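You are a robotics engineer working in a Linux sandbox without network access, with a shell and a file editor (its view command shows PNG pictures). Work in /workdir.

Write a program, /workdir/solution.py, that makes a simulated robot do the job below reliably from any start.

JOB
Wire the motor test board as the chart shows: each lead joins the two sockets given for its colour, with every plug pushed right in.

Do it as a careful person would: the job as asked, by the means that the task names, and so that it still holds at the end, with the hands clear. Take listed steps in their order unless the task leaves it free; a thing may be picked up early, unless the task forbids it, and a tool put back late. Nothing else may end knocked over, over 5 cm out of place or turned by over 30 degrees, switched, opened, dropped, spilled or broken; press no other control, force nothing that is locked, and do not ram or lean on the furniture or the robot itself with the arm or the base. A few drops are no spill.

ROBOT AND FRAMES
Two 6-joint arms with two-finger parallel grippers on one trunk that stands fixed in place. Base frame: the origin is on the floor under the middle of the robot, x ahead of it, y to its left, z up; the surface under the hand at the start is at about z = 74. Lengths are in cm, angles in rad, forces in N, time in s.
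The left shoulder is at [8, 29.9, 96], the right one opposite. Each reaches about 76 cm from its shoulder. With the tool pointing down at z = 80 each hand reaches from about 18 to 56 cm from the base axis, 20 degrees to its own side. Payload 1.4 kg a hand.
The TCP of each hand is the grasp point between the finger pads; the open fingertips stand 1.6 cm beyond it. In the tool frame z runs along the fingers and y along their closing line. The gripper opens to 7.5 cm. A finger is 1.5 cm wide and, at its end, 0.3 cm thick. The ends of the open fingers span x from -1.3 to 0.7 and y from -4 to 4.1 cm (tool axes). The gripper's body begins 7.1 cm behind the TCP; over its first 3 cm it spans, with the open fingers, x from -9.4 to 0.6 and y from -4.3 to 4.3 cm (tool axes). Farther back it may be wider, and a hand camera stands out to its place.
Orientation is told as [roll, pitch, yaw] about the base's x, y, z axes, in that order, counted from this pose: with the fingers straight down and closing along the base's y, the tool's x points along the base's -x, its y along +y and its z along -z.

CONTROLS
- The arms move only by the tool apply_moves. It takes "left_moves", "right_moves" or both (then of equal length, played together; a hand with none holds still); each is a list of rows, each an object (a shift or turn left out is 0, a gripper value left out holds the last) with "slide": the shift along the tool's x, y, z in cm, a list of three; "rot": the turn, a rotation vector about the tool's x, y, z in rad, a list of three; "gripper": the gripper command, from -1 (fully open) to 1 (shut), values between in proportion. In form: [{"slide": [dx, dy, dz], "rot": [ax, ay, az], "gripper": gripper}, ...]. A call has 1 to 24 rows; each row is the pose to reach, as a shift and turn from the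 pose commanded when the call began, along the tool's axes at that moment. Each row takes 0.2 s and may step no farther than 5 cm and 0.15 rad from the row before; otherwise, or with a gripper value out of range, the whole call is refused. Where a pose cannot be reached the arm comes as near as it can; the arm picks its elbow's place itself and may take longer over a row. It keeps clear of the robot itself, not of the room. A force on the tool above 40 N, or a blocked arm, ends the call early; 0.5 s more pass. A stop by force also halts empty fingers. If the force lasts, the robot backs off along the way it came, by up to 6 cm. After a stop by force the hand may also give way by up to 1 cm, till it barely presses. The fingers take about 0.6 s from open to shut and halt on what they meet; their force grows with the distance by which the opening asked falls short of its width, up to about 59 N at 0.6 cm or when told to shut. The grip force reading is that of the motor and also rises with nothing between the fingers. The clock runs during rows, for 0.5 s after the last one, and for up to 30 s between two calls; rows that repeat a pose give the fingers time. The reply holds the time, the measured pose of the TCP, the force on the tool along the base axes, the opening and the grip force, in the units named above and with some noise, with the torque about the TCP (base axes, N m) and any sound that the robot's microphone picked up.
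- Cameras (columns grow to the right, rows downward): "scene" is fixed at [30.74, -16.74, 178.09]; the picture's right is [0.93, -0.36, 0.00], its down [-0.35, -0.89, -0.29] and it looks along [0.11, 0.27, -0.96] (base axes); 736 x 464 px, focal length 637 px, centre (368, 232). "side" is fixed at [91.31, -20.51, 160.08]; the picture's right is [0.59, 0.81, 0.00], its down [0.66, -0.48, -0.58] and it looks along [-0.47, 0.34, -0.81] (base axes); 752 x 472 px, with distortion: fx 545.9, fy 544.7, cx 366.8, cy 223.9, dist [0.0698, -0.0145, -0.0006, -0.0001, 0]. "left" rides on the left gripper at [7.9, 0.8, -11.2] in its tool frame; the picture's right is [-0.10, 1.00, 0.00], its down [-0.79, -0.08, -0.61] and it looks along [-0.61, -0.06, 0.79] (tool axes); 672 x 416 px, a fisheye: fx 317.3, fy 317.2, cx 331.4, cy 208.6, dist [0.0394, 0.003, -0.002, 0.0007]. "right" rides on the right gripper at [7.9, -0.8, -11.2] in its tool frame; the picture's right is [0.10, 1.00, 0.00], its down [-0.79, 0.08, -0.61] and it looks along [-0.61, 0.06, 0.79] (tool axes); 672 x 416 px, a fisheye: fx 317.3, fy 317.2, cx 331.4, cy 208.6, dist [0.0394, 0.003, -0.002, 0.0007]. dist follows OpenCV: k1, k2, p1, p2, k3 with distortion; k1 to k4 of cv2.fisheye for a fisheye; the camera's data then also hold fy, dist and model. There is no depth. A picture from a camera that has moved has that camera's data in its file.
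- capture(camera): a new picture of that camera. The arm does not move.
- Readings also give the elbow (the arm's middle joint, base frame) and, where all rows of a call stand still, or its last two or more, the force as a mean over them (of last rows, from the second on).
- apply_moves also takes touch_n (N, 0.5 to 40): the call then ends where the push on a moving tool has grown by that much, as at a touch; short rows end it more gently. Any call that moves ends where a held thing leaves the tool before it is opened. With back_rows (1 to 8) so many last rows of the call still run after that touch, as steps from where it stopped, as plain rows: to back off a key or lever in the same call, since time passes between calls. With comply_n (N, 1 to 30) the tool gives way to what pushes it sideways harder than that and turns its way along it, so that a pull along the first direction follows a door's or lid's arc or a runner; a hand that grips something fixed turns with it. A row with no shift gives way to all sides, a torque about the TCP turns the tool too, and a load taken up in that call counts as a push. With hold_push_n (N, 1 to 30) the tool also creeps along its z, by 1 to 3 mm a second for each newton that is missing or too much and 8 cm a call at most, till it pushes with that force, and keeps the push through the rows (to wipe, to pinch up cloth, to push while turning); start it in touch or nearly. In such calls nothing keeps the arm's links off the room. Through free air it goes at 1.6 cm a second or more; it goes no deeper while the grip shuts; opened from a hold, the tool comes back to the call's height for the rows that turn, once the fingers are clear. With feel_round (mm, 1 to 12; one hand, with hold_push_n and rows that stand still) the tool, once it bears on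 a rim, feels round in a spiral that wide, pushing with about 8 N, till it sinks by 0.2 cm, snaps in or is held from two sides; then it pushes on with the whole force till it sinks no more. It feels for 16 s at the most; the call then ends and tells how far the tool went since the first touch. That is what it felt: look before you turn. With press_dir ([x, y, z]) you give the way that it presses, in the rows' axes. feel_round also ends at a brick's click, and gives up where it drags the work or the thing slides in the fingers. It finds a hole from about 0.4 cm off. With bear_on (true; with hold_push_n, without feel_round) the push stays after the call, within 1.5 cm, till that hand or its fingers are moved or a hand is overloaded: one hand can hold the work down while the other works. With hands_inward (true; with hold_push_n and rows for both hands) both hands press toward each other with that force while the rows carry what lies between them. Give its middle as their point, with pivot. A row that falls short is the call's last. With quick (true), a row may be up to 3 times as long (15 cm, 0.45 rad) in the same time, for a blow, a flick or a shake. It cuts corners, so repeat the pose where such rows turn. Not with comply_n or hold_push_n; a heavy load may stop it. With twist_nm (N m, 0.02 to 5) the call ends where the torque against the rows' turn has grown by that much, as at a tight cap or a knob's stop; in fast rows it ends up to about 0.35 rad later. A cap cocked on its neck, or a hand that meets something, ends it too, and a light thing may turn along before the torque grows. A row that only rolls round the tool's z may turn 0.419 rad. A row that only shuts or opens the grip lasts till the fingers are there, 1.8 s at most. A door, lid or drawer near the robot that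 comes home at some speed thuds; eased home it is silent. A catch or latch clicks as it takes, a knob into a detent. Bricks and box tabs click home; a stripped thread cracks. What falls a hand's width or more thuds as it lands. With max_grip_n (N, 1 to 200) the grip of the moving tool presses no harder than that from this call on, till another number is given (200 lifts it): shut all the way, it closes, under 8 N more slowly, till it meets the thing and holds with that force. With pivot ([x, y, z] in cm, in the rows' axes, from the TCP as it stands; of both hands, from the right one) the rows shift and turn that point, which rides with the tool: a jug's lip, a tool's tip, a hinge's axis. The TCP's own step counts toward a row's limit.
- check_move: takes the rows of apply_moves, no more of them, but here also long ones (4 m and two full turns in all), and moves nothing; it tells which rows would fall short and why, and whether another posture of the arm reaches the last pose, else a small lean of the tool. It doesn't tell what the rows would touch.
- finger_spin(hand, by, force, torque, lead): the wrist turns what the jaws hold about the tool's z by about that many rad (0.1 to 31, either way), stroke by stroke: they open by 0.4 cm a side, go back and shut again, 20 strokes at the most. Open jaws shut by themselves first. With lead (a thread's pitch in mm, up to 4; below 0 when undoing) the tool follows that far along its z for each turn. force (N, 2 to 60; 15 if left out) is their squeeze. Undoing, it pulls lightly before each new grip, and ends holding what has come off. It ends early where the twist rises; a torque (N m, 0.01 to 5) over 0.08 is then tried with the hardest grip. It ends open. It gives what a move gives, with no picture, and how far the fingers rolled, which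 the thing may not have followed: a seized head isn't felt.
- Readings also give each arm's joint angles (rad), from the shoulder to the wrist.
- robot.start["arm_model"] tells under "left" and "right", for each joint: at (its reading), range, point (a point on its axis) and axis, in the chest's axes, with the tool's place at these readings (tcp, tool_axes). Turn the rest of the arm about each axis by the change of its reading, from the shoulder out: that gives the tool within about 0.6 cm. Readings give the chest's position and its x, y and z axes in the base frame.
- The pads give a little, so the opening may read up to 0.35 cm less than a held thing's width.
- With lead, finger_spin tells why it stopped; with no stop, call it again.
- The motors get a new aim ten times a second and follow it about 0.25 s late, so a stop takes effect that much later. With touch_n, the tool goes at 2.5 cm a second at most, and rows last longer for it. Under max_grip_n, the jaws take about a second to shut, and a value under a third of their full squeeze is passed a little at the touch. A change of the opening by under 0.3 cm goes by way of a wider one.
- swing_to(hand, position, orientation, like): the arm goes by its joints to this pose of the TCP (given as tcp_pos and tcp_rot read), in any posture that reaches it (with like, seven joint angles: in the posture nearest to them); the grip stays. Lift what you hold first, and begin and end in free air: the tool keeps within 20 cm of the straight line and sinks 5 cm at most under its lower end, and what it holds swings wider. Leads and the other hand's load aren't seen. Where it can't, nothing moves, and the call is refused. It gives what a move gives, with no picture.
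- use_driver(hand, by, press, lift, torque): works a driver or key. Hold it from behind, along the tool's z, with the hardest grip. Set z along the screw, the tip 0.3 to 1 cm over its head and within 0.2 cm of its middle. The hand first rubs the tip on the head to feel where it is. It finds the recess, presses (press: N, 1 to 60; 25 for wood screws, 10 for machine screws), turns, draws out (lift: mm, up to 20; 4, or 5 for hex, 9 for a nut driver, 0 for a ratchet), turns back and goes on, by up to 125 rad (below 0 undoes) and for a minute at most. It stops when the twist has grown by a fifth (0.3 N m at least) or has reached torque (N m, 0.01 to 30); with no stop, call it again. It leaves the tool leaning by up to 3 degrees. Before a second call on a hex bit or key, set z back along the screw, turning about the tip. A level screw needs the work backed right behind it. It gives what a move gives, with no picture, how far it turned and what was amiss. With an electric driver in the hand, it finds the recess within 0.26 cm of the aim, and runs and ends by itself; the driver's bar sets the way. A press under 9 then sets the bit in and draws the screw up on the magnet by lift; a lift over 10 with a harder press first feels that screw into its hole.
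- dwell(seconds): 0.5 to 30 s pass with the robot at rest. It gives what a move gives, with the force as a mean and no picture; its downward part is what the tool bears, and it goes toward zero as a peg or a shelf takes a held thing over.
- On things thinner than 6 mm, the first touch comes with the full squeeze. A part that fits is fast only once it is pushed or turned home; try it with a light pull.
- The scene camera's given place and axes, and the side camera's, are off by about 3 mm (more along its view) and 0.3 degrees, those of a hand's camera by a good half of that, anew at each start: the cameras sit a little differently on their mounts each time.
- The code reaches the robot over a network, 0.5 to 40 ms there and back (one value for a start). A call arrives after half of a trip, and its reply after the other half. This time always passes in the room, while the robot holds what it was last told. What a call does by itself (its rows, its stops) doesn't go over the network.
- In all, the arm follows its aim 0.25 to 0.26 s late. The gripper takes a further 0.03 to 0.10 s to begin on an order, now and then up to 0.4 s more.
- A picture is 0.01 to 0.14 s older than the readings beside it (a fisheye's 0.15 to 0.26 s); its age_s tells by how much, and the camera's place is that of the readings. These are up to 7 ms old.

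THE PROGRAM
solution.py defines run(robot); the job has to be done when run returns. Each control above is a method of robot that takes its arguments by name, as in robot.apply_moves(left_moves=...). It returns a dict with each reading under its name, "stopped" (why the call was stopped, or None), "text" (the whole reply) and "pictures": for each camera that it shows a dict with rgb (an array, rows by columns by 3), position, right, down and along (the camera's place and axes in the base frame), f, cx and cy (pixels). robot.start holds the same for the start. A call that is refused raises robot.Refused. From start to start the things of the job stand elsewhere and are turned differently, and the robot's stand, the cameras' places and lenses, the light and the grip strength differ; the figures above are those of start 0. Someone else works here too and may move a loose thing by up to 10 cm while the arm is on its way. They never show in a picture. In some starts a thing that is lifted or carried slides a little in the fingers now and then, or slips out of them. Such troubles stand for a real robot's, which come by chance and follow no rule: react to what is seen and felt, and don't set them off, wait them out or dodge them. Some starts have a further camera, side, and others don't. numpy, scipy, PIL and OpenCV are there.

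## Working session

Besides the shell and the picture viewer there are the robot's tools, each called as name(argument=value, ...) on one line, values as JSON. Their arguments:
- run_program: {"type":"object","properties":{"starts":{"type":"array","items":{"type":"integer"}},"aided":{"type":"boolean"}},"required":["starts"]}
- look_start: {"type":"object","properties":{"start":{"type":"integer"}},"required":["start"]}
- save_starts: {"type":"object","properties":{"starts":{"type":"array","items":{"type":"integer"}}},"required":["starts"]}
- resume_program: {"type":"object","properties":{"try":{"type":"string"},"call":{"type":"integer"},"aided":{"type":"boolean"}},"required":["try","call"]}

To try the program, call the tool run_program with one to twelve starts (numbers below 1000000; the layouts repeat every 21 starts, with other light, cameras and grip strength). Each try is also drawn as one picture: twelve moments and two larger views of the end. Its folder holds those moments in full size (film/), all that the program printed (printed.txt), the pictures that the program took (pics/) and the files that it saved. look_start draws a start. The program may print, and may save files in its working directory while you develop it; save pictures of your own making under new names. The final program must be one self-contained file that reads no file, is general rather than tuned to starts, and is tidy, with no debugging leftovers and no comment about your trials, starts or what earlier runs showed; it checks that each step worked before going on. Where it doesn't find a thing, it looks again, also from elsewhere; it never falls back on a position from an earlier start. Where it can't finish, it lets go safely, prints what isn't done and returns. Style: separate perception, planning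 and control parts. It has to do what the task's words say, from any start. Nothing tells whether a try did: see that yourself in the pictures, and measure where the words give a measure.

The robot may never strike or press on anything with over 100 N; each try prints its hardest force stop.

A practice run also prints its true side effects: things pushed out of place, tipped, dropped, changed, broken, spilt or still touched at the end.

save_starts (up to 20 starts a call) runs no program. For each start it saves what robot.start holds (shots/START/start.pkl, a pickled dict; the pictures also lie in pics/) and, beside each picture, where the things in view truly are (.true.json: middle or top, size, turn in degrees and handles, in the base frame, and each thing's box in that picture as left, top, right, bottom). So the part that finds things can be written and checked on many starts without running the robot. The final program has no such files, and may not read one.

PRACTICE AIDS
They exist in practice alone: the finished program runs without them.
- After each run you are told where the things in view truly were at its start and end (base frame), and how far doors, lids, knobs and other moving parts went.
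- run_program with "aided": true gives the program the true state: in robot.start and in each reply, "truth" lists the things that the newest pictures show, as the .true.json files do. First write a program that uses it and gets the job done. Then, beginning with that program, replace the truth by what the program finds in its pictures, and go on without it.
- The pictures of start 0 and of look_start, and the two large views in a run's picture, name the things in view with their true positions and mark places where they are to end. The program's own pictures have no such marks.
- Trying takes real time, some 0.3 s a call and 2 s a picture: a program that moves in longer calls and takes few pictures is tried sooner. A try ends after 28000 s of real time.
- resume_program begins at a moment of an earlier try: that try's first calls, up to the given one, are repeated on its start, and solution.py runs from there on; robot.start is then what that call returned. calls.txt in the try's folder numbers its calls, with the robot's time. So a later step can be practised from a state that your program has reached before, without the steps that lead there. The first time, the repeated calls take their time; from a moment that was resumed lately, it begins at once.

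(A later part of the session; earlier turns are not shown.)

```bash
cd /workdir; cat src/50_control.py src/60_job.py src/90_dev.py
```

```text
# ----------------------------------------------------------------------------------------------
# Control
# ----------------------------------------------------------------------------------------------

MAX_ROWS = 24


class Trouble(Exception):
    """A step didn't work; the message says what was seen or felt."""


class Arm:
    """The state of one arm: what it reads, what it was told, where it truly is and what it holds."""

    def __init__(self, hand, start):
        chest = Pose(start["chest position"], orthonormal(np.array(start["chest axes"]).T))
        self.hand = hand
        self.chain = Chain(start["arm_model"][hand], chest)
        self.calibration = Calibration(self.chain)
        self.update(start)
        self.command = self.read
        self.mount = self.read.inv() * View(start["pictures"][hand]).pose
        self.held = None  # a plug, in the tool frame

    def update(self, reply):
        def reading(name):
            return np.array(reply[f"{self.hand}_{name}"], float)
        self.read = Pose(reading("tcp_pos"),
                         Rotation.from_euler("xyz", reading("tcp_rot")).as_matrix() @ TOOL_DOWN)
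        self.joint_angles = reading("joint angles")
        self.q = self.joint_angles[JOINTS]
        self.opening = float(reading("opening"))

    @property
    def pose(self):
        return self.as_true(self.read, self.q)

    def as_true(self, read, q):
        return read.moved(self.calibration.twist(q))

    def as_read(self, pose, q):
        return pose.moved(-self.calibration.twist(q))

    def pushing(self, read, point, force):
        """The command under which the soft joints rest at this reading while a point of the tool
        pushes with this force."""
        q, _ = self.chain.inverse(read, self.q)
        torque = self.chain.jacobian(q, point)[:3].T @ force / 100
        return read.moved(self.chain.forward(q).twist_to(
            self.chain.forward(q + torque / JOINT_STIFFNESS)))


def steps_between(a, b, stride, swing=0.13):
    """Poses from a (left out) to b that lie no more than a stride and a swing apart."""
    twist = a.twist_to(b)
    n = int(max(norm(twist[:3]) / stride, norm(twist[3:]) / swing)) + 1
    return [a.moved(twist * (i + 1) / n) for i in range(n)]


class Rig:
    """Both arms and the cameras."""

    def __init__(self, robot):
        self.robot = robot
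        self.arms = {hand: Arm(hand, robot.start) for hand in HANDS}

    def _note(self, reply):
        for arm in self.arms.values():
            arm.update(reply)

    def play(self, tracks, grips=None, rest=0):
        """Command the hands through poses, a row each; returns what was heard on the way."""
        grips, heard = grips or {}, ""
        tracks = {hand: list(tracks.get(hand, [])) or [self.arms[hand].command]
                  for hand in HANDS if hand in tracks or hand in grips}
        for hand, track in tracks.items():
            track[:1] = steps_between(self.arms[hand].command, track[0], 4.0, 0.14)
        length = max(map(len, tracks.values())) + rest
        for first in range(0, length, MAX_ROWS):
            rows = range(first, min(first + MAX_ROWS, length))
            parts = {hand: [track[min(i, len(track) - 1)] for i in rows] for hand, track in tracks.items()}
            reply = self.robot.apply_moves(**{f"{hand}_moves": self._rows(hand, part, grips.get(hand))
                                              for hand, part in parts.items()})
            heard += str(reply.get("heard", ""))
            self._note(reply)
            if reply["stopped"] or "out of reach" in reply["text"]:
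                for hand in parts:
                    self.anchor(hand)
                raise Trouble(f"a move ended early ({reply['stopped'] or 'a pose was out of reach'})")
            for hand, part in parts.items():
                self.arms[hand].command = part[-1]
        return heard

    def _rows(self, hand, poses, opening):
        origin, rows = self.arms[hand].command.inv(), []
        for pose in poses:
            step = origin * pose
            rows.append({"slide": step.p.tolist(), "rot": turn_of(step.R).tolist()})
            if opening is not None:
                rows[-1]["gripper"] = float(np.clip(1 - 2 * opening / FULL_OPENING, -1, 1))
        return rows

    def follow(self, ways, grips=None, rest=2):
        """Go through stops, a row each."""
        self.play({hand: [self.arms[hand].as_read(stop.pose, stop.q) for stop in way]
                   for hand, way in ways.items()}, grips, rest)

    def anchor(self, hand):
        """Rows count from a command that isn't told; a swing to where the hand is makes it known."""
        arm = self.arms[hand]
        arm.command = arm.read
        self._note(self.robot.swing_to(
            hand=hand, position=arm.read.p.tolist(), like=arm.joint_angles.tolist(),
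            orientation=Rotation.from_matrix(arm.read.R @ TOOL_DOWN).as_euler("xyz").tolist()))

    def nudge(self, hand, goal, stride=1.5, rest=1):
        """A short straight move by as much as the tool truly lacks to the goal."""
        arm = self.arms[hand]
        command = arm.command.moved(arm.read.twist_to(arm.as_read(goal, arm.q)))
        self.play({hand: steps_between(arm.command, command, stride)}, rest=rest)

    def shift(self, hand, by, stride=1.5, rest=1):
        command = self.arms[hand].command
        self.play({hand: steps_between(command, command.shifted(by), stride)}, rest=rest)

    def aim(self, hand, point, target, within, tries=5):
        """Shift the tool till a point of it is at the target; the joints stick, so it takes tries."""
        arm = self.arms[hand]
        for _ in range(tries):
            lack = target - arm.pose.out(point)
            if norm(lack * (1, 1, 0.5)) < within:
                break
            self.shift(hand, lack * (1.0 if norm(lack) > 0.4 else 0.8))

    def push(self, hand, read, point, force, rest=2):
        """Let a point of the tool push with a force, the tool resting at this reading."""
        arm = self.arms[hand]
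        return self.play({hand: steps_between(arm.command, arm.pushing(read, point, force), 0.6)}, rest=rest)

    def grip(self, hand, opening):
        self.play({}, {hand: opening}, rest=1)

    def picture(self, camera):
        """A new view; that of a hand is placed where the hand is thought to be, with both hands
        marked as being in the way."""
        view = View(self.robot.capture(camera=camera)["pictures"][camera])
        if camera in self.arms:
            arm = self.arms[camera]
            arm.read = view.pose * arm.mount.inv()
            view = view.at(arm.pose * arm.mount)
        return view

    def hide_hands(self, view, camera, margin=3):
        """The view with the hands marked as being in the way."""
        view = view.at(view.pose)
        view.hidden = np.zeros_like(view.hidden)
        for hand, arm in self.arms.items():
            for piece in hand_pieces(arm.opening)[:-1 if hand == camera else None]:
                view.hide(arm.pose.out(piece), margin)
        return view


# ----------------------------------------------------------------------------------------------
# The job
# ----------------------------------------------------------------------------------------------

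CHART = {"red": (0, 2), "yellow": (1, 4), "green": (5, 8), "blue": (6, 9), "black": (3, 7)}


class Job:
    def __init__(self, robot):
        self.rig = Rig(robot)
        self.arms = self.rig.arms
        self.board_eye, self.plug_eye = BoardEye(), PlugEye()
        self.planner = None

    def find_board(self, pictures):
        found = [self.board_eye.locate(View(pictures[camera])) for camera in ("scene", "side") if camera in pictures]
        board, support = max(found, key=lambda item: item[1])
        note("board", board=board.p, support=[f[1] for f in found])  #DEV
        self.planner = Planner(self.arms, board)

    def look(self, hand):
        """A view from a hand. Where the board shows in it, it also tells where that hand is."""
        arm, view = self.arms[hand], self.rig.hide_hands(self.rig.picture(hand), hand)
        for doubt in (1.2, 3.0) if arm.calibration.latest else (3.0, 5.0):
            fixed = self.board_eye.fix(view, self.planner.board, doubt)
            if fixed:
                arm.calibration.add(arm.q, arm.read.twist_to(fixed.pose * arm.mount.inv()))
                break
        note_look(self, hand, view, fixed)  #DEV
        return fixed or view, fixed is not None

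    def travel(self, goals, grips=None, stride=3.5):
        ways = self.planner.journey(goals, stride) if all(goals.values()) else None
        if not ways:
            raise Trouble("there is no free way for the hands")
        self.rig.follow(ways, grips)

    def survey(self):
        self.travel({hand: self.planner.survey(hand) for hand in HANDS}, {hand: OPENING for hand in HANDS})
        return [Evidence(self.look(hand)[0], 40) for hand in HANDS]

    def find_plugs(self, evidences, colour):
        frame = Pose(np.r_[self.planner.board.p[:2], LYING_Z + 0.1], self.planner.board.R)
        plugs = self.plug_eye.search(evidences, colour, frame, (-31, -40), (-4, 29), 5 if colour == "black" else 3)
        note_plugs("found", plugs)  #DEV
        return plugs

    def pick(self, hand, plug):
        arm, planner = self.arms[hand], self.planner
        for _ in range(4):
            grasp = planner.grasp(hand, plug)
            if not grasp:
                raise Trouble(f"the {hand} hand has no room to take the {plug.colour} plug")
            stops = [planner.stop(hand, grasp.pose(plug).shifted(rise * UP)) for rise in (LOOK_RISE, 0)]
            self.travel({hand: stops[0], OTHER[hand]: planner.make_way(OTHER[hand], stops)}, {hand: grasp.opening})
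            evidence = Evidence(self.look(hand)[0], 19)
            frame = Pose(np.r_[plug.centre[:2], LYING_Z], np.eye(3))
            found = self.plug_eye.search([evidence], plug.colour, frame, (-12, -12), (12, 12), 2)
            note_plugs("close", found)  #DEV
            if not found or found[0].score < 0.35:
                raise Trouble(f"the {plug.colour} plug isn't where it was")
            before, plug = plug, found[0]
            if norm(plug.centre - before.centre) < 1.2 and plug.axis @ before.axis > np.cos(12 * DEG):
                break
        grasp = planner.grasp(hand, plug) or grasp
        pose = grasp.pose(plug)
        self.rig.nudge(hand, pose.shifted(1.6 * UP))
        self.rig.aim(hand, np.zeros(3), pose.p + 1.6 * UP, 0.15, 2)
        self.rig.aim(hand, np.zeros(3), pose.p, 0.12, 2)
        note("grasp", angles=np.degrees([grasp.lean, grasp.swing, grasp.heel]), error=pose.twist_to(arm.pose))  #DEV
        self.rig.grip(hand, 0)
        held = plug.seen_from(arm.pose)
        arm.held = Plug(plug.colour, held.centre * (1, 0, 1), unit(held.axis * (1, 0, 1)))
        self.rig.shift(hand, 2.5 * UP - 0.7 * plug.axis)
        note("held", opening=arm.opening, centre=arm.held.centre, axis=arm.held.axis)  #DEV
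        if not 0.85 < arm.opening < 1.35:
            raise Trouble(f"the fingers closed to {arm.opening:.1f} cm, which isn't a plug's width")
        self.look(hand)  #DEV

    def measure(self, hand):
        """Find how the plug sits in the fingers."""
        arm = self.arms[hand]
        views = {camera: self.look(camera)[0] for camera in HANDS}
        views[hand].hidden = np.zeros_like(views[hand].hidden)
        views[OTHER[hand]] = self.rig.hide_hands(views[OTHER[hand]], OTHER[hand], 1)
        plug = fit_outline(list(views.values()), arm.held, arm.pose, (0.3, 0.15, 0.3, 0.1, 0.01))
        note_held(self, hand, plug, views)  #DEV
        arm.held = plug.seen_from(arm.pose)

    def hover(self, hand, index, yaw, offset):
        arm, target = self.arms[hand], self.planner.socket(index) + offset
        self.rig.nudge(hand, holding_pose(arm.held, target + 2.0 * UP, yaw), stride=2.0, rest=2)
        self.look(hand)
        self.rig.nudge(hand, holding_pose(arm.held, target + 0.7 * UP, yaw))
        for _ in range(3):
            self.rig.aim(hand, arm.held.tip, target + 0.7 * UP, 0.08)
            self.look(hand)
            note_tip(self, hand, index)  #DEV
            if norm((arm.pose.out(arm.held.tip) - target)[:2]) < 0.15:
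                break
        self.rig.aim(hand, arm.held.tip, target + 0.15 * UP, 0.08)
        note_tip(self, hand, index)  #DEV

    def press(self, hand, index):
        """Push the plug in, harder by steps; whether it went home."""
        arm, heard = self.arms[hand], ""
        R, tip = arm.read.R, arm.held.tip
        level = arm.read.out(tip)[2] - (arm.pose.out(tip) - self.planner.socket(index))[2]
        for force in (2, 4, 6, 8, 10, 12, 14):
            read = Pose(arm.read.out(tip) - 0.1 * UP - R @ tip, R)
            heard += self.rig.push(hand, read, tip, -force * UP)
            depth = level - arm.read.out(tip)[2]
            note("push", force=force, depth=depth, heard=heard, tip=arm.pose.out(tip) - self.planner.socket(index))  #DEV
            if force >= 6 and depth < 0.09 * force - 0.05:
                break
            if "snap" in heard and force >= 12:
                break
        self.rig.push(hand, arm.read.shifted(0.3 * UP), tip, np.zeros(3))
        return "snap" in heard or depth > 1.8

    def plug_in(self, hand, index):
        arm, planner = self.arms[hand], self.planner
        approach = planner.approach(hand, arm.held, index)
        if not approach:
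            raise Trouble(f"the {hand} hand can't bring its plug to {SOCKET_NAMES[index]}")
        yaw, stops = approach
        self.travel(stops, stride=2.5)
        self.measure(hand)
        for offset in (0, 0.25, -0.25):
            self.hover(hand, index, yaw, offset * heading(yaw))
            if self.press(hand, index):
                break
            self.rig.shift(hand, 1.5 * UP)
        else:
            raise Trouble(f"the {arm.held.colour} plug didn't go into {SOCKET_NAMES[index]}")
        self.rig.grip(hand, OPENING)
        planner.seated[index], arm.held = arm.held.colour, None
        self.rig.shift(hand, -7 * heading(yaw) + 3 * UP, stride=2.0, rest=2)
        self.look(hand)
        note_tip(self, hand, index)  #DEV

    def do(self):
        if not self.planner:  #DEV
            self.begin()  #DEV
        while len(self.planner.seated) < 10:
            checkpoint(self)  #DEV
            evidences = self.survey()
            leads = {colour: sorted(self.find_plugs(evidences, colour)[:2], key=lambda plug: -plug.centre[1])
                     for colour in CHART if colour not in self.planner.seated.values()}
            colour = max(leads, key=lambda colour: sum(plug.centre[0] for plug in leads[colour]))
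            for hand, plug in zip(HANDS, leads[colour]):
                self.pick(hand, plug)
            for hand, index in zip(HANDS, CHART[colour]):
                self.plug_in(hand, index)
        self.survey()

    def begin(self):
        self.find_board(self.rig.robot.start["pictures"])
        for hand in HANDS:
            self.rig.anchor(hand)


def run(robot):
    Job(robot).do()


# ---- development layer
import os, pickle, time, traceback, glob, json
np.set_printoptions(precision=2, suppress=True, linewidth=200)
class D:
    calls = 0; truth = []; t = 0; log = []; t0 = time.time(); pic = {}; robot = None
class Spy:
    def __init__(s, robot): s.r = robot; s.start = robot.start; s.Refused = robot.Refused; D.truth = robot.start.get('truth', [])
    def __getattr__(s, name):
        def f(**kw):
            r = getattr(s.r, name)(**kw); D.calls += 1; D.t = r.get('time', D.t); D.truth = r.get('truth', D.truth)
            if name == 'capture': D.pic[kw['camera']] = D.calls
            extra = [l for l in r['text'].split('\n') if l and not l.startswith(('left_', 'right_', 'time', 'chest', 'left joints a', 'right joints a', 'taken', 'heard: snap'))]
            if name != 'capture' and (extra or r.get('stopped')): print('   !', D.calls, name, r.get('stopped'), extra)
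            D.log.append(('call', D.calls, name, kw, {k: v for k, v in r.items() if k not in ('pictures', 'text')}))
            return r
        return f
def fmt(v): return str(np.round(v, 2)) if isinstance(v, (np.ndarray, float)) else str(v)
def note(kind, **kw):
    print(f'[{D.calls} t{D.t:.0f} r{time.time()-D.t0:.0f}]', kind, *[f'{k}={fmt(v)}' for k, v in kw.items()])
def true_plug(colour, near):
    ts = [t for t in D.truth if t['name'] == colour + ' plug']
    return min(ts, key=lambda t: norm(np.array(t['centre']) - near)) if ts else None
def note_look(job, hand, view, fixed):
    arm = job.arms[hand]; v = fixed or view
    D.log.append(('look', D.calls, hand, (v.pose.p, v.pose.R), fixed is not None, {h: (a.pose.p, a.pose.R, a.opening, a.held and (a.held.colour, a.held.centre, a.held.axis), a.q, a.read.p, a.read.R) for h, a in job.arms.items()}, dict(job.planner.seated), (job.planner.board.p, job.planner.board.R), D.truth))
    if fixed:
        tw = (view.pose * arm.mount.inv()).twist_to(fixed.pose * arm.mount.inv())
        if norm(tw[:3]) > 0.4 or fixed.dev[2].sum() < 10: note('look ' + hand, n=int(fixed.dev[2].sum()), d=tw[:3], a=np.degrees(tw[3:]))
    else: note('look ' + hand + ' NOFIX')
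def note_plugs(kind, plugs):
    out = []
    for p in plugs:
        t = true_plug(p.colour, p.centre)
        if p.score > 0.25: out.append(f"{p.centre.round(1)}h{np.degrees(np.arctan2(p.axis[1], p.axis[0])):.0f} s{p.score:.2f}" + (f" e{(p.centre + .4 * p.axis - t['centre']).round(1)}" if t else ''))
    note(kind + ' ' + (plugs[0].colour if plugs else '-') + ' ' + ' | '.join(out))
def note_held(job, hand, plug, views):
    arm = job.arms[hand]; h = plug.seen_from(arm.pose); t = true_plug(plug.colour, plug.centre)
    D.log.append(('held', D.calls, hand, dict(D.pic), (h.centre, h.axis)))
    note('inhand ' + hand, s=plug.score, parts=plug.parts, dtip=h.tip - arm.held.tip, tip=h.tip, pitch=float(np.degrees(np.arctan2(h.axis[2], h.axis[0]))), tilt=float(np.degrees(np.arccos(-plug.axis[2]))), truth=t and (plug.centre + .4 * plug.axis - t['centre'], t['tilt']))
def note_tip(job, hand, index):
    arm = job.arms[hand]; s = job.planner.socket(index); col = arm.held.colour if arm.held else job.planner.seated.get(index); t = col and true_plug(col, s)
    note(f'tip {index}', est=arm.pose.out(arm.held.tip) - s if arm.held else None, truth=t and (t['centre'], t['tilt']))
def checkpoint(job):
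    robot = job.rig.robot; job.rig.robot = None; eyes = job.board_eye, job.plug_eye; job.board_eye = job.plug_eye = None
    import cloudless
    cloudless.dump((D.calls, D.t, job), f'ck_{D.calls}.pkl')
    job.rig.robot = robot; job.board_eye, job.plug_eye = eyes; note('checkpoint'); save_log()
def save_log(): pickle.dump(D.log, open('log.pkl', 'wb'))
_run = run
def run(robot):
    import sys; sys.path.insert(0, '/workdir'); import cloudless
    spy = Spy(robot)
    try:
        if robot.start.get('time', 1) > 0 or 'time' not in robot.start:
            D.calls, D.t, job = cloudless.load(open('/workdir/resume.txt').read().strip(), globals())
            job.rig.robot = spy; job.board_eye, job.plug_eye = BoardEye(), PlugEye(); job.do()
        else: _run(spy)
    except Exception: traceback.print_exc(file=sys.stdout)
    finally: note('end'); save_log()
```

```bash
cd /workdir; cat devutil.py lk.py lastpics.py pushes.py cloudless.py; ls runs; cat /tmp/t11.py; cat /tmp/held.py
```

```text
import sys; sys.path.insert(0,'/workdir')
from lib import *
import pickle,time,json,glob,os
from mont import mont
np.set_printoptions(precision=3,suppress=True,linewidth=200)
def loadpic(png):
    j=json.load(open(png[:-4]+'.json')); j['rgb']=cv2.imread(png)[...,::-1]; return j
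def hide_own(view,pic,tool,opening):
    for s in (1,-1):
        f=finger_points(opening,s)
        for k in range(0,len(f)-4,4): view.hide(tool.out(f[k:k+8]))
    view.hide(tool.out(list(itertools.product((-9.4,0.7),(-5.5,5.5),(-7.1,-10)))))
def readpose(d,h): return Pose(d[h+'_tcp_pos'],Rotation.from_euler('xyz',d[h+'_tcp_rot']).as_matrix()@TOOL_DOWN)
def bgr(v): return np.ascontiguousarray(v.rgb[...,::-1])
def trueplugs(things):
    "colour, body centre, axis"
    out=[]
    for t in things:
        if t['name'].endswith(' plug'):
            c=t['name'].split()[0]; p=np.array(t['centre']); L=[u for u in things if u['name']==c+' test lead']
            a=None
            if L:
                C=np.array(L[0]['corners']); e=C[np.argmin(np.abs(norm(C-p)-2.5))]
                if abs(norm(e-p)-2.5)<.3: a=unit(p-e)
            out.append((c,p-(0.4*a if a is not None else 0),a))
    return out
def shot(s):
    d=pickle.load(open(f'/workdir/shots/{s}/start.pkl','rb')); th={}
    for f in glob.glob(f'/workdir/shots/{s}/pics/*.true.json'):
        for t in json.load(open(f))['things']: th[(t['name'],tuple(t['centre']))]=t
    return d,list(th.values())
def fixedviews():
    for s,(bp,vs,tp) in pickle.load(open('/workdir/v/fixed.pkl','rb')).items():
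        V={}
        for c,(pic,p,R,hid) in vs.items():
            v=View(pic); v.pose=Pose(p,R); v.hidden=hid; V[c]=v
        yield s,Pose(bp,np.eye(3)),V,tp
class FakeArm: pass
def looks(run):
    "each look of a run: dict with view (as fixed), hand, arms, truth"
    d=glob.glob(f'/workdir/runs/{run}*')[0]; L=pickle.load(open(d+'/log.pkl','rb'))
    files=[f for f in sorted(glob.glob(d+'/pics/*.png'),key=lambda f:int(os.path.basename(f).split('_')[0])) if not os.path.basename(f).startswith('000')]
    caps=[e[1] for e in L if e[0]=='call' and e[2]=='capture']; fn=dict(zip(caps,files[-len(caps):] if len(files)>len(caps) else files)); out={}
    for e in L:
        if e[0]=='look' and e[1] in fn:
            _,n,hand,pose,fixed,arms,seated,board,truth=e; A={}
            for h,(p,R,o,held,q,rp,rR) in arms.items():
                a=FakeArm(); a.pose=Pose(p,R); a.opening=o; a.held=held and Plug(*held); a.q=q; a.read=Pose(rp,rR); A[h]=a
            out[n]=dict(n=n,file=fn[n],hand=hand,pose=Pose(*pose),fixed=fixed,arms=A,seated=seated,board=Pose(*board),truth=truth)
    return L,out
def viewof(k,margin=3,arms=None):
    v=View(loadpic(k['file'])).at(k['pose']); r=FakeArm(); r.arms=arms or k['arms']
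    return v if margin is None else Rig.hide_hands(r,v,k['hand'],margin)
def draw_outline(plug,k=4,w=45,h=65):
    eyes,fr=plug.dev; ims=[]
    for e in eyes:
        c=e.view.project(fr.out([.5,0,0])).astype(int); im=bgr(e.view).copy(); im[e.view.hidden]=im[e.view.hidden]*.8+(40,0,0)
        im=cv2.copyMakeBorder(im,h,h,w,w,0)[max(c[1],0):c[1]+2*h,max(c[0],0):c[0]+2*w]; im=cv2.resize((255*(im/255)**.7).astype(np.uint8),None,fx=k,fy=k,interpolation=cv2.INTER_CUBIC)
        for u in e.view.project(fr.out(e.points.reshape(-1,3))): cv2.circle(im,tuple(((u-c+(w,h)+.5)*k-.5).round().astype(int).tolist()),1,(255,0,255),-1)
        ims.append(im)
    return ims
import sys; from devutil import *
L,K=looks(sys.argv[1]); ns=[int(a) for a in sys.argv[2].split(',')] if sys.argv[2]!='-' else list(K)[-6:]
ks=[K[min(K,key=lambda k:abs(k-n))] for n in ns]
mont([k['file'] for k in ks],int(sys.argv[3]),float(sys.argv[4]),labels=[f"{k['n']} {k['hand']}" for k in ks])
import sys,glob,os
from mont import mont
d=sorted(glob.glob('runs/*'),key=os.path.getmtime)[-1] if sys.argv[1]=='-' else glob.glob(f'runs/{sys.argv[1]}*')[0]
f=[x for x in sorted(glob.glob(d+'/pics/*.png')) if not os.path.basename(x).startswith('000')]
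print(d,[os.path.basename(x) for x in f])
sel=eval('f['+sys.argv[2]+']') if ':' in sys.argv[2] else [f[int(i)] for i in sys.argv[2].split(',')]
mont(sel,int(sys.argv[3]),float(sys.argv[4]),labels=[os.path.basename(a) for a in sel])
import sys; from devutil import *
L,K=looks(sys.argv[1])
for rng in sys.argv[2:]:
  a,b=map(int,rng.split('-')); p0=None
  for e in L:
    if e[0]=='call' and a<=e[1]<=b and e[2]=='apply_moves':
        h=list(e[3])[0].split('_')[0]; r=e[4]; P=readpose(r,h); p0=p0 or P; t=min([t for t in r['truth'] if t['name'].endswith('plug')],key=lambda t:norm(np.array(t['centre'])-P.p))
        print(e[1],h,'F',r.get(h+'_mean force',r[h+'_force']),'T',r[h+'_wrist_torque'],'dtip',(P.out([2.8,0,2.85])-p0.out([2.8,0,2.85])).round(2),'rot',np.degrees(p0.twist_to(P)[3:]).round(1),t['centre'],t['tilt'],t['foot_top_z'],r.get('heard',''),r[h+'_gripper_force'])
  print()
"""Pickle objects whose classes live in a module that can't be imported."""
import pickle
NAMES={'Job','Rig','Arm','Chain','Calibration','Pose','Planner','Plug','Stop','Grasp','Lead','Skills','Sight'}
class P(pickle.Pickler):
    def persistent_id(s,o): return o.__name__ if isinstance(o,type) and o.__name__ in NAMES else None
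def dump(o,f): P(open(f,'wb')).dump(o)
def load(f,g):
    u=type('U',(pickle.Unpickler,),{'persistent_load':lambda s,n:g[n]})(open(f,'rb')); return u.load()
003_start0
004_start0
005_start0
006_start0
007_start0
008_start0
009_start0
010_start0
011_start0
012_start0
013_start0
014_start0
014_start1
015_start0
016_start0
import sys; sys.path.insert(0,'/workdir')
from devutil import *
B={0:(54.5,11.5),1:(49.5,1.5),2:(54.5,1.5),3:(54.5,-3.5),4:(49.5,6.5),5:(54.5,1.5),6:(49.5,-3.5),7:(49.5,6.5),8:(44.5,6.5),9:(49.5,1.5),10:(54.5,11.5),11:(44.5,11.5),12:(44.5,11.5),13:(44.5,-3.5),14:(54.5,-3.5),15:(54.5,-8.5),16:(49.5,11.5),17:(54.5,1.5),18:(49.5,6.5),19:(49.5,1.5),20:(44.5,11.5)}
def put(P,goals):
    for h,s in goals.items(): a=P.arms[h]; a.q=s.q; a.read=s.pose
def go(P,goals,tag,out):
    if not all(goals.values()): out.append(tag+':nostop'); return False
    w=P.journey(goals,3.0)
    if not w: out.append(tag+':noway')
    else: P.rows+=len(next(iter(w.values())))
    put(P,goals); return True
for s in map(int,sys.argv[1:]) if len(sys.argv)>1 else B:
    t=time.time(); d,th=shot(s); tp=trueplugs(th); arms={h:Arm(h,d) for h in HANDS}; P=Planner(arms,Pose([*B[s],78],np.eye(3))); out=[]; P.rows=0
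    for a in arms.values(): a.opening=2.5
    leads={c:sorted([Plug(c,p,a) for cc,p,a in tp if cc==c and a is not None],key=lambda p:-p.centre[1]) for c in CHART}
    for c in sorted(leads,key=lambda c:-np.mean([p.centre[0] for p in leads[c]])):
        if len(leads[c])<2: out.append(c+' unknown'); continue
        go(P,{h:P.survey(h) for h in HANDS},c+' survey',out)
        for h,p in zip(HANDS,leads[c]):
            g=P.grasp(h,p)
            if not g: out.append(f'{c} {h} nograsp {P.board.into(p.centre).round()} {p.axis.round(2)}'); arms[h].held=well_held(c); continue
            if g.awkwardness>.6: out.append(f'{c} {h} {np.degrees([g.lean,g.swing,g.heel]).round()}')
            st=[P.stop(h,g.pose(p).shifted(r*UP)) for r in (LOOK_RISE,0)]
            go(P,{h:st[0],OTHER[h]:P.make_way(OTHER[h],st)},f'{c} {h} pick',out)
            arms[h].held=well_held(c); put(P,{h:P.stop(h,g.pose(p).shifted(2.5*UP-.7*p.axis)) or st[0]})
        for h,i in zip(HANDS,CHART[c]):
            ap=P.approach(h,arms[h].held,i)
            if not ap: out.append(f'{c} {h} noapproach')
            else:
                go(P,ap[1],f'{c} {h} carry',out); put(P,{h:P.stop(h,holding_pose(arms[h].held,P.socket(i)+[-7,0,1.4],ap[0]))})
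            arms[h].held=None; P.seated[i]=c
    print(s,B[s],P.rows,'%.0fs'%(time.time()-t),out,flush=True)
import sys; sys.path.insert(0,'/workdir')
from devutil import *
ims=[]
for run in sys.argv[1:]:
  L,K=looks(run)
  for e in L:
    if e[0]!='held': continue
    _,n,hand,pic,_=e; ks={h:K[pic[h]] for h in HANDS}; arms=K[n]['arms']; arm=arms[hand]
    views=[viewof(ks[hand],None),viewof(ks[OTHER[hand]],1,arms)]; t=time.time()
    p=fit_outline(views,arm.held,arm.pose,(0.3,0.15,0.3,0.1,0.01)); h=p.seen_from(arm.pose); D.truth=K[n]['truth']; tr=true_plug(p.colour,p.centre)
    b=K[n]['board']; off=b.p-np.r_[np.round((b.p[0]-4.5)/5)*5+4.5,np.round((b.p[1]-1.5)/5)*5+1.5,78]
    print(run,n,hand,p.colour,p.parts,'dtip',h.tip-arm.held.tip,'axis',h.axis,'tilt %.1f'%np.degrees(np.arccos(-p.axis[2])),tr and (p.centre+.4*p.axis-off-tr['centre'],tr['tilt']),'%.1fs'%(time.time()-t))
    ims+=draw_outline(p,3)
mont(ims,min(len(ims),8),1 if len(ims)<25 else .75)
```

```bash
cd /workdir; cat runs/016_start0/printed.txt | cut -c1-220 | head -120; cat runs/016_start0/calls.txt | head -5; cat stiff.py
```

```text
[0 t0 r2] board board=[54.89 11.31 78.  ] support=[34, 34]
[2 t3 r4] checkpoint
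[4 t6 r8] look left n=25 d=[ 0.51 -0.05 -0.11] a=[ 0.12 -1.87 -2.16]
[5 t6 r11] look right n=24 d=[ 0.62 -0.51 -0.23] a=[-0.57  0.92 -2.15]
[5 t6 r11] found red [ 33.2 -11.5  74.7]h-96 s0.88 e[ 0.4 -0.2  0.1] | [34.1 25.7 74.6]h92 s0.87 e[ 0.4 -0.1  0. ] | [37.6 40.2 74.6]h2 s0.50 e[ 4.4 14.   0. ]
[5 t6 r12] found yellow [ 40.1 -12.2  74.6]h-95 s0.86 e[ 0.4 -0.2  0. ] | [41.7 25.  74.7]h87 s0.84 e[ 0.4 -0.2  0.1]
[5 t6 r12] found green [ 45.8 -15.1  74.6]h-90 s0.84 e[ 0.4 -0.3  0. ] | [45.9 22.1 74.6]h89 s0.83 e[ 0.4 -0.3  0. ]
[5 t6 r12] found blue [31.9 31.7 74.6]h85 s0.83 e[ 0.5 -0.2  0. ] | [28.9 -5.3 74.6]h-95 s0.75 e[ 0.4 -0.1  0. ]
[5 t6 r13] found black [36.  35.2 74.6]h100 s0.61 e[ 0.4 -0.2  0. ] | [39.4 -1.7 74.7]h-85 s0.50 e[ 0.4 -0.1  0.1] | [28.1 36.9 74.9]h85 s0.34 e[-7.4  1.5  0.3] | [ 41.3 -24.2  74.6]h6 s0.32 e[  2.7 -22.2   0. ] | [23.6 
[7 t13 r21] close green [45.8 22.2 74.6]h90 s0.87 e[ 0.3 -0.2  0. ] | [48.  33.8 74.7]h-5 s0.28 e[ 2.9 11.   0.1]
[10 t17 r23] grasp angles=[30.  0.  0.] error=[ 0.08 -0.02 -0.16  0.   -0.   -0.01]
[12 t19 r27] held opening=1.11 centre=[0.14 0.   1.19] axis=[ 0.86 -0.    0.5 ]
[15 t24 r39] look right NOFIX
[15 t24 r40] close green [ 45.5 -15.2  74.6]h-89 s0.87 e[ 0.1 -0.1  0. ] | [ 45.9 -26.9  74.8]h9 s0.27 e[  0.9 -11.4   0.2]
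[19 t28 r47] grasp angles=[30.  0.  0.] error=[-0.11  0.03  0.17 -0.    0.    0.  ]
[21 t30 r51] held opening=1.12 centre=[-0.02 -0.    1.43] axis=[0.86 0.   0.5 ]
[22 t30 r53] look right NOFIX
[25 t35 r71] inhand left s=0.39 parts=[0.56 0.39] dtip=[ 0.18 -0.05  0.1 ] tip=[ 3.   -0.05  2.86] pitch=30.29 tilt=1.2 truth=(array([ 0.45, -0.21, -0.08]), 2)
[34 t44 r90] tip 5 est=[0.08 0.03 0.78] truth=([54.5, 9.5, 81.5], 1)
[36 t46 r96] tip 5 est=[0.06 0.01 0.15] truth=([54.6, 9.6, 81.0], 1)
[37 t48 r99] push force=2 depth=0.16 heard= tip=[-0.2   0.25 -0.16]
[38 t49 r102] push force=4 depth=0.31 heard= tip=[-0.3   0.25 -0.31]
[39 t50 r105] push force=6 depth=0.4 heard= tip=[-0.32  0.26 -0.4 ]
[46 t57 r121] tip 5 est=[0.26 0.06 0.65] truth=([54.7, 9.5, 81.4], 1)
[47 t58 r123] tip 5 est=[ 0.22 -0.04  0.19] truth=([54.7, 9.5, 81.0], 1)
[48 t60 r126] push force=2 depth=0.23 heard= tip=[-0.03  0.13 -0.23]
[49 t61 r129] push force=4 depth=0.38 heard= tip=[-0.1   0.05 -0.39]
[50 t62 r130] push force=6 depth=0.51 heard= tip=[-0.2  -0.09 -0.51]
[51 t64 r132] push force=8 depth=0.92 heard= tip=[-0.27 -0.09 -0.93]
[52 t65 r135] push force=10 depth=1.28 heard= tip=[-0.39 -0.1  -1.29]
[53 t67 r137] push force=12 depth=1.58 heard= tip=[-0.45 -0.07 -1.59]
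[54 t68 r140] push force=14 depth=2.05 heard= tip=[-0.64  0.01 -2.06]
[58 t74 r151] tip 5 est=None truth=([54.5, 9.4, 79.4], 1)
[61 t82 r164] look left n=8 d=[ 0.09 -0.12 -0.2 ] a=[ 0.73 -0.1   0.22]
[62 t82 r166] look right n=27 d=[ 0.48 -0.03 -0.2 ] a=[-0.15  0.17  0.94]
[62 t82 r166] inhand right s=0.53 parts=[0.6  0.53] dtip=[-0.16 -0.09 -0.23] tip=[ 2.5  -0.09  2.77] pitch=28.67 tilt=2.13 truth=(array([ 0.38, -0.17, -0.04]), 4)
[68 t87 r179] tip 8 est=[0.09 0.03 0.74] truth=([54.7, -5.6, 81.4], 2)
[69 t88 r180] tip 8 est=[-0.04 -0.01  0.18] truth=([54.6, -5.7, 80.9], 2)
[70 t90 r182] push force=2 depth=0.18 heard= tip=[-0.23 -0.08 -0.18]
[71 t91 r185] push force=4 depth=0.42 heard= tip=[-0.32  0.12 -0.42]
[72 t93 r187] push force=6 depth=0.64 heard= tip=[-0.43  0.31 -0.64]
[73 t94 r188] push force=8 depth=1.0 heard= tip=[-0.56  0.31 -0.99]
[74 t96 r190] push force=10 depth=1.4 heard= tip=[-0.67  0.31 -1.39]
[75 t97 r192] push force=12 depth=1.68 heard= tip=[-0.69  0.32 -1.67]
[76 t98 r194] push force=14 depth=2.04 heard= tip=[-0.85  0.24 -2.03]
[80 t104 r202] tip 8 est=None truth=([54.5, -5.6, 79.5], 1)
[80 t104 r202] checkpoint
[83 t109 r208] found red [ 33.3 -11.5  74.6]h-96 s0.86 e[ 0.5 -0.2  0. ] | [34.1 25.7 74.6]h92 s0.86 e[ 0.4 -0.1  0. ] | [37.7 40.1 74.6]h2 s0.51 e[ 4.5 13.9  0. ]
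[83 t109 r208] found yellow [ 40.2 -12.2  74.7]h-95 s0.86 e[ 0.4 -0.2  0. ] | [41.7 25.  74.7]h87 s0.84 e[ 0.4 -0.2  0.1] | [41.3 24.2 75.5]h89 s0.55 e[-0.  -1.   0.9]
[83 t109 r209] found blue [31.8 31.7 74.6]h85 s0.84 e[ 0.5 -0.2  0. ] | [29.  -5.3 74.6]h-95 s0.74 e[ 0.4 -0.1  0. ]
[83 t109 r209] found black [36.  35.1 74.7]h100 s0.62 e[ 0.4 -0.3  0.1] | [39.4 -1.7 74.7]h-85 s0.53 e[ 0.4 -0.1  0.1] | [36.1 34.8 74.8]h101 s0.46 e[ 0.5 -0.6  0.2] | [ 42.  -24.1  74.6]h8 s0.34 e[  3.4 -22.1   0. ]
[85 t116 r214] close yellow [41.6 25.  74.6]h88 s0.85 e[ 0.3 -0.2  0. ] | [44.5 36.7 74.8]h-6 s0.28 e[ 3.6 11.1  0.2]
[88 t119 r216] grasp angles=[30.  0.  0.] error=[-0.04  0.01 -0.01  0.    0.   -0.  ]
[90 t122 r219] held opening=1.12 centre=[0.05 0.   1.24] axis=[ 0.87 -0.    0.5 ]
[93 t126 r227] look right n=9 d=[ 0.33 -0.07 -0.01] a=[-0.3  -0.48 -0.26]
[93 t126 r228] close yellow [ 40.1 -12.3  74.7]h-92 s0.90 e[ 0.4 -0.2  0.1] | [ 38.7 -24.2  74.8]h-178 s0.27 e[ -1.4 -11.7   0.2]
[96 t129 r231] grasp angles=[30.  0.  0.] error=[-0.03 -0.01  0.09  0.    0.   -0.  ]
[98 t132 r233] held opening=1.09 centre=[0.05 0.   1.34] axis=[0.87 0.   0.5 ]
[102 t136 r250] look right n=14 d=[ 0.13 -0.46 -0.23] a=[-0.48 -0.3  -0.13]
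[102 t136 r250] inhand left s=0.53 parts=[0.53 0.57] dtip=[ 0.21 -0.05 -0.03] tip=[ 2.95 -0.05  2.77] pitch=29.01 tilt=1.1 truth=(array([ 0.39, -0.17, -0.03]), 1)
[107 t141 r264] tip 1 est=[0.04 0.11 0.69] truth=([54.5, 28.7, 81.4], 1)
[108 t142 r266] tip 1 est=[ 0.01 -0.03  0.04] truth=([54.5, 28.7, 80.8], 0)
[109 t144 r268] push force=2 depth=0.18 heard= tip=[-0.16 -0.08 -0.18]
[110 t145 r273] push force=4 depth=0.3 heard= tip=[-0.23 -0.05 -0.3 ]
[111 t147 r276] push force=6 depth=0.36 heard= tip=[-0.26 -0.06 -0.35]
[122 t157 r300] tip 1 est=[ 0.21 -0.01  0.68] truth=([54.7, 28.6, 81.4], 0)
[124 t159 r304] tip 1 est=[ 0.22 -0.05  0.08] truth=([54.8, 28.6, 80.9], 0)
[125 t160 r306] push force=2 depth=0.36 heard= tip=[-0.11 -0.15 -0.36]
[126 t162 r309] push force=4 depth=0.67 heard= tip=[-0.17 -0.13 -0.66]
[127 t164 r311] push force=6 depth=0.92 heard= tip=[-0.21 -0.11 -0.91]
[128 t165 r313] push force=8 depth=1.19 heard= tip=[-0.32 -0.1  -1.17]
[129 t167 r316] push force=10 depth=1.51 heard= tip=[-0.48 -0.1  -1.49]
[130 t168 r318] push force=12 depth=1.9 heard= tip=[-0.7  -0.01 -1.88]
[131 t170 r320] push force=14 depth=2.2 heard= tip=[-0.81 -0.08 -2.16]
[135 t176 r333] tip 1 est=None truth=([54.5, 28.6, 79.4], 1)
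[139 t184 r349] inhand right s=0.5 parts=[0.55 0.5 ] dtip=[-0.06 -0.08  0.  ] tip=[ 2.68 -0.08  2.89] pitch=28.15 tilt=1.91 truth=(array([ 0.38, -0.17,  0.05]), 2)
[146 t191 r359] tip 4 est=[ 0.02 -0.05  0.6 ] truth=([54.5, 13.6, 81.3], 0)
[151 t196 r365] tip 4 est=[ 0.1  -0.03  0.19] truth=([54.6, 13.6, 80.9], 0)
[152 t197 r367] push force=2 depth=0.25 heard= tip=[-0.1  -0.11 -0.25]
[153 t198 r369] push force=4 depth=0.66 heard= tip=[-0.19  0.05 -0.65]
[154 t200 r371] push force=6 depth=1.29 heard= tip=[-0.34  0.18 -1.29]
[155 t202 r373] push force=8 depth=1.65 heard= tip=[-0.4   0.2  -1.64]
[156 t203 r375] push force=10 depth=2.19 heard=snap tip=[-0.57  0.15 -2.17]
[157 t204 r378] push force=12 depth=2.43 heard=snap tip=[-0.6   0.15 -2.41]
[161 t210 r384] tip 4 est=None truth=([54.5, 13.6, 79.1], 1)
[161 t210 r384] checkpoint
[164 t214 r390] found red [ 33.3 -11.4  74.7]h-96 s0.87 e[ 0.4 -0.1  0.1] | [34.  25.6 74.7]h92 s0.86 e[ 0.4 -0.2  0.1] | [37.6 40.2 74.6]h2 s0.49 e[ 4.4 14.   0. ]
[164 t214 r390] found blue [31.8 31.7 74.6]h85 s0.83 e[ 0.5 -0.2  0. ] | [29.  -5.3 74.6]h-95 s0.74 e[ 0.4 -0.1  0. ] | [31.7 30.7 75.3]h87 s0.43 e[ 0.3 -1.2  0.7]
[164 t214 r390] found black [39.4 -1.7 74.6]h-85 s0.63 e[ 0.4 -0.1  0. ] | [36.  35.1 74.6]h101 s0.59 e[ 0.4 -0.3  0. ] | [39.3 -1.4 74.9]h-87 s0.54 e[0.3 0.2 0.4] | [ 35.3 -29.3  74.7]h87 s0.41 e[ -3.7 -26.9   0.1] | [ 
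[166 t220 r394] close black [29.2 39.1 74.7]h-177 s0.53 e[-6.7  3.2  0.1] | [36.5 33.2 74.7]h-67 s0.31 e[ 1.2 -3.   0.1]
[168 t224 r398] look left NOFIX
[168 t224 r398] close black 
Traceback (most recent call last):
  File "solution.py", line 1441, in run
    else: _run(spy)
          ~~~~^^^^^
  File "solution.py", line 1382, in run
    Job(robot).do()
    ~~~~~~~~~~~~~^^
  File "solution.py", line 1370, in do
    self.pick(hand, plug)
    ~~~~~~~~~^^^^^^^^^^^^
  File "solution.py", line 1279, in pick
    raise Trouble(f"the {plug.colour} plug isn't where it was")
<run_path>.Trouble: the black plug isn't where it was
[168 t224 r398] end
1 2.5 s swing_to
2 3.2 s swing_to
3 6.5 s apply_moves
4 6.5 s capture
5 7.1 s capture
import sys; from devutil import *
import re
run=sys.argv[1]; L,K=looks(run); d,_=shot(int(re.search(r'start(\d+)',glob.glob(f'runs/{run}*')[0]).group(1))); arms={h:Arm(h,d) for h in HANDS}; cmd={}; R={h:[] for h in HANDS}
for e in L:
    if e[0]!='call': continue
    if e[2]=='swing_to': cmd[e[3]['hand']]=Pose(e[3]['position'],Rotation.from_euler('xyz',e[3]['orientation']).as_matrix()@TOOL_DOWN)
    if e[2]=='apply_moves':
        for h in HANDS:
            if h+'_moves' in e[3]:
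                row=e[3][h+'_moves'][-1]; cmd[h]=cmd[h]*Pose(row['slide'],turn(row['rot'])); r=e[4]; P=readpose(r,h); q=np.array(r[h+'_joint angles'])[JOINTS]; ch=arms[h].chain
                qr,_=ch.inverse(P,q); qc,_=ch.inverse(cmd[h],q); J=ch.jacobian(q); F=np.array(r.get(h+'_mean force',r[h+'_force'])); T=np.array(r[h+'_wrist_torque'])
                R[h].append(np.r_[e[1],qc-qr,-(J[:3].T@F/100+J[3:].T@T),P.twist_to(cmd[h]),F,ch.forward(q).twist_to(P)[:3]])
for h in HANDS:
    A=np.array(R[h])
    for j in range(6):
        k,b=np.polyfit(A[:,1+j],A[:,7+j],1); print(h,j,'K %.1f'%k,'dq0 %.4f'%(-b/k),'resid %.3f'%np.std(A[:,7+j]-k*A[:,1+j]-b),'tau free pct',np.percentile(A[:,7+j],[5,25,50,75,95]).round(2))
    for a in A[:40:2]: print(int(a[0]),(a[1:7]*1000).round(1),a[7:13].round(2),a[13:16].round(2),a[19:22],a[22:25].round(2))
```

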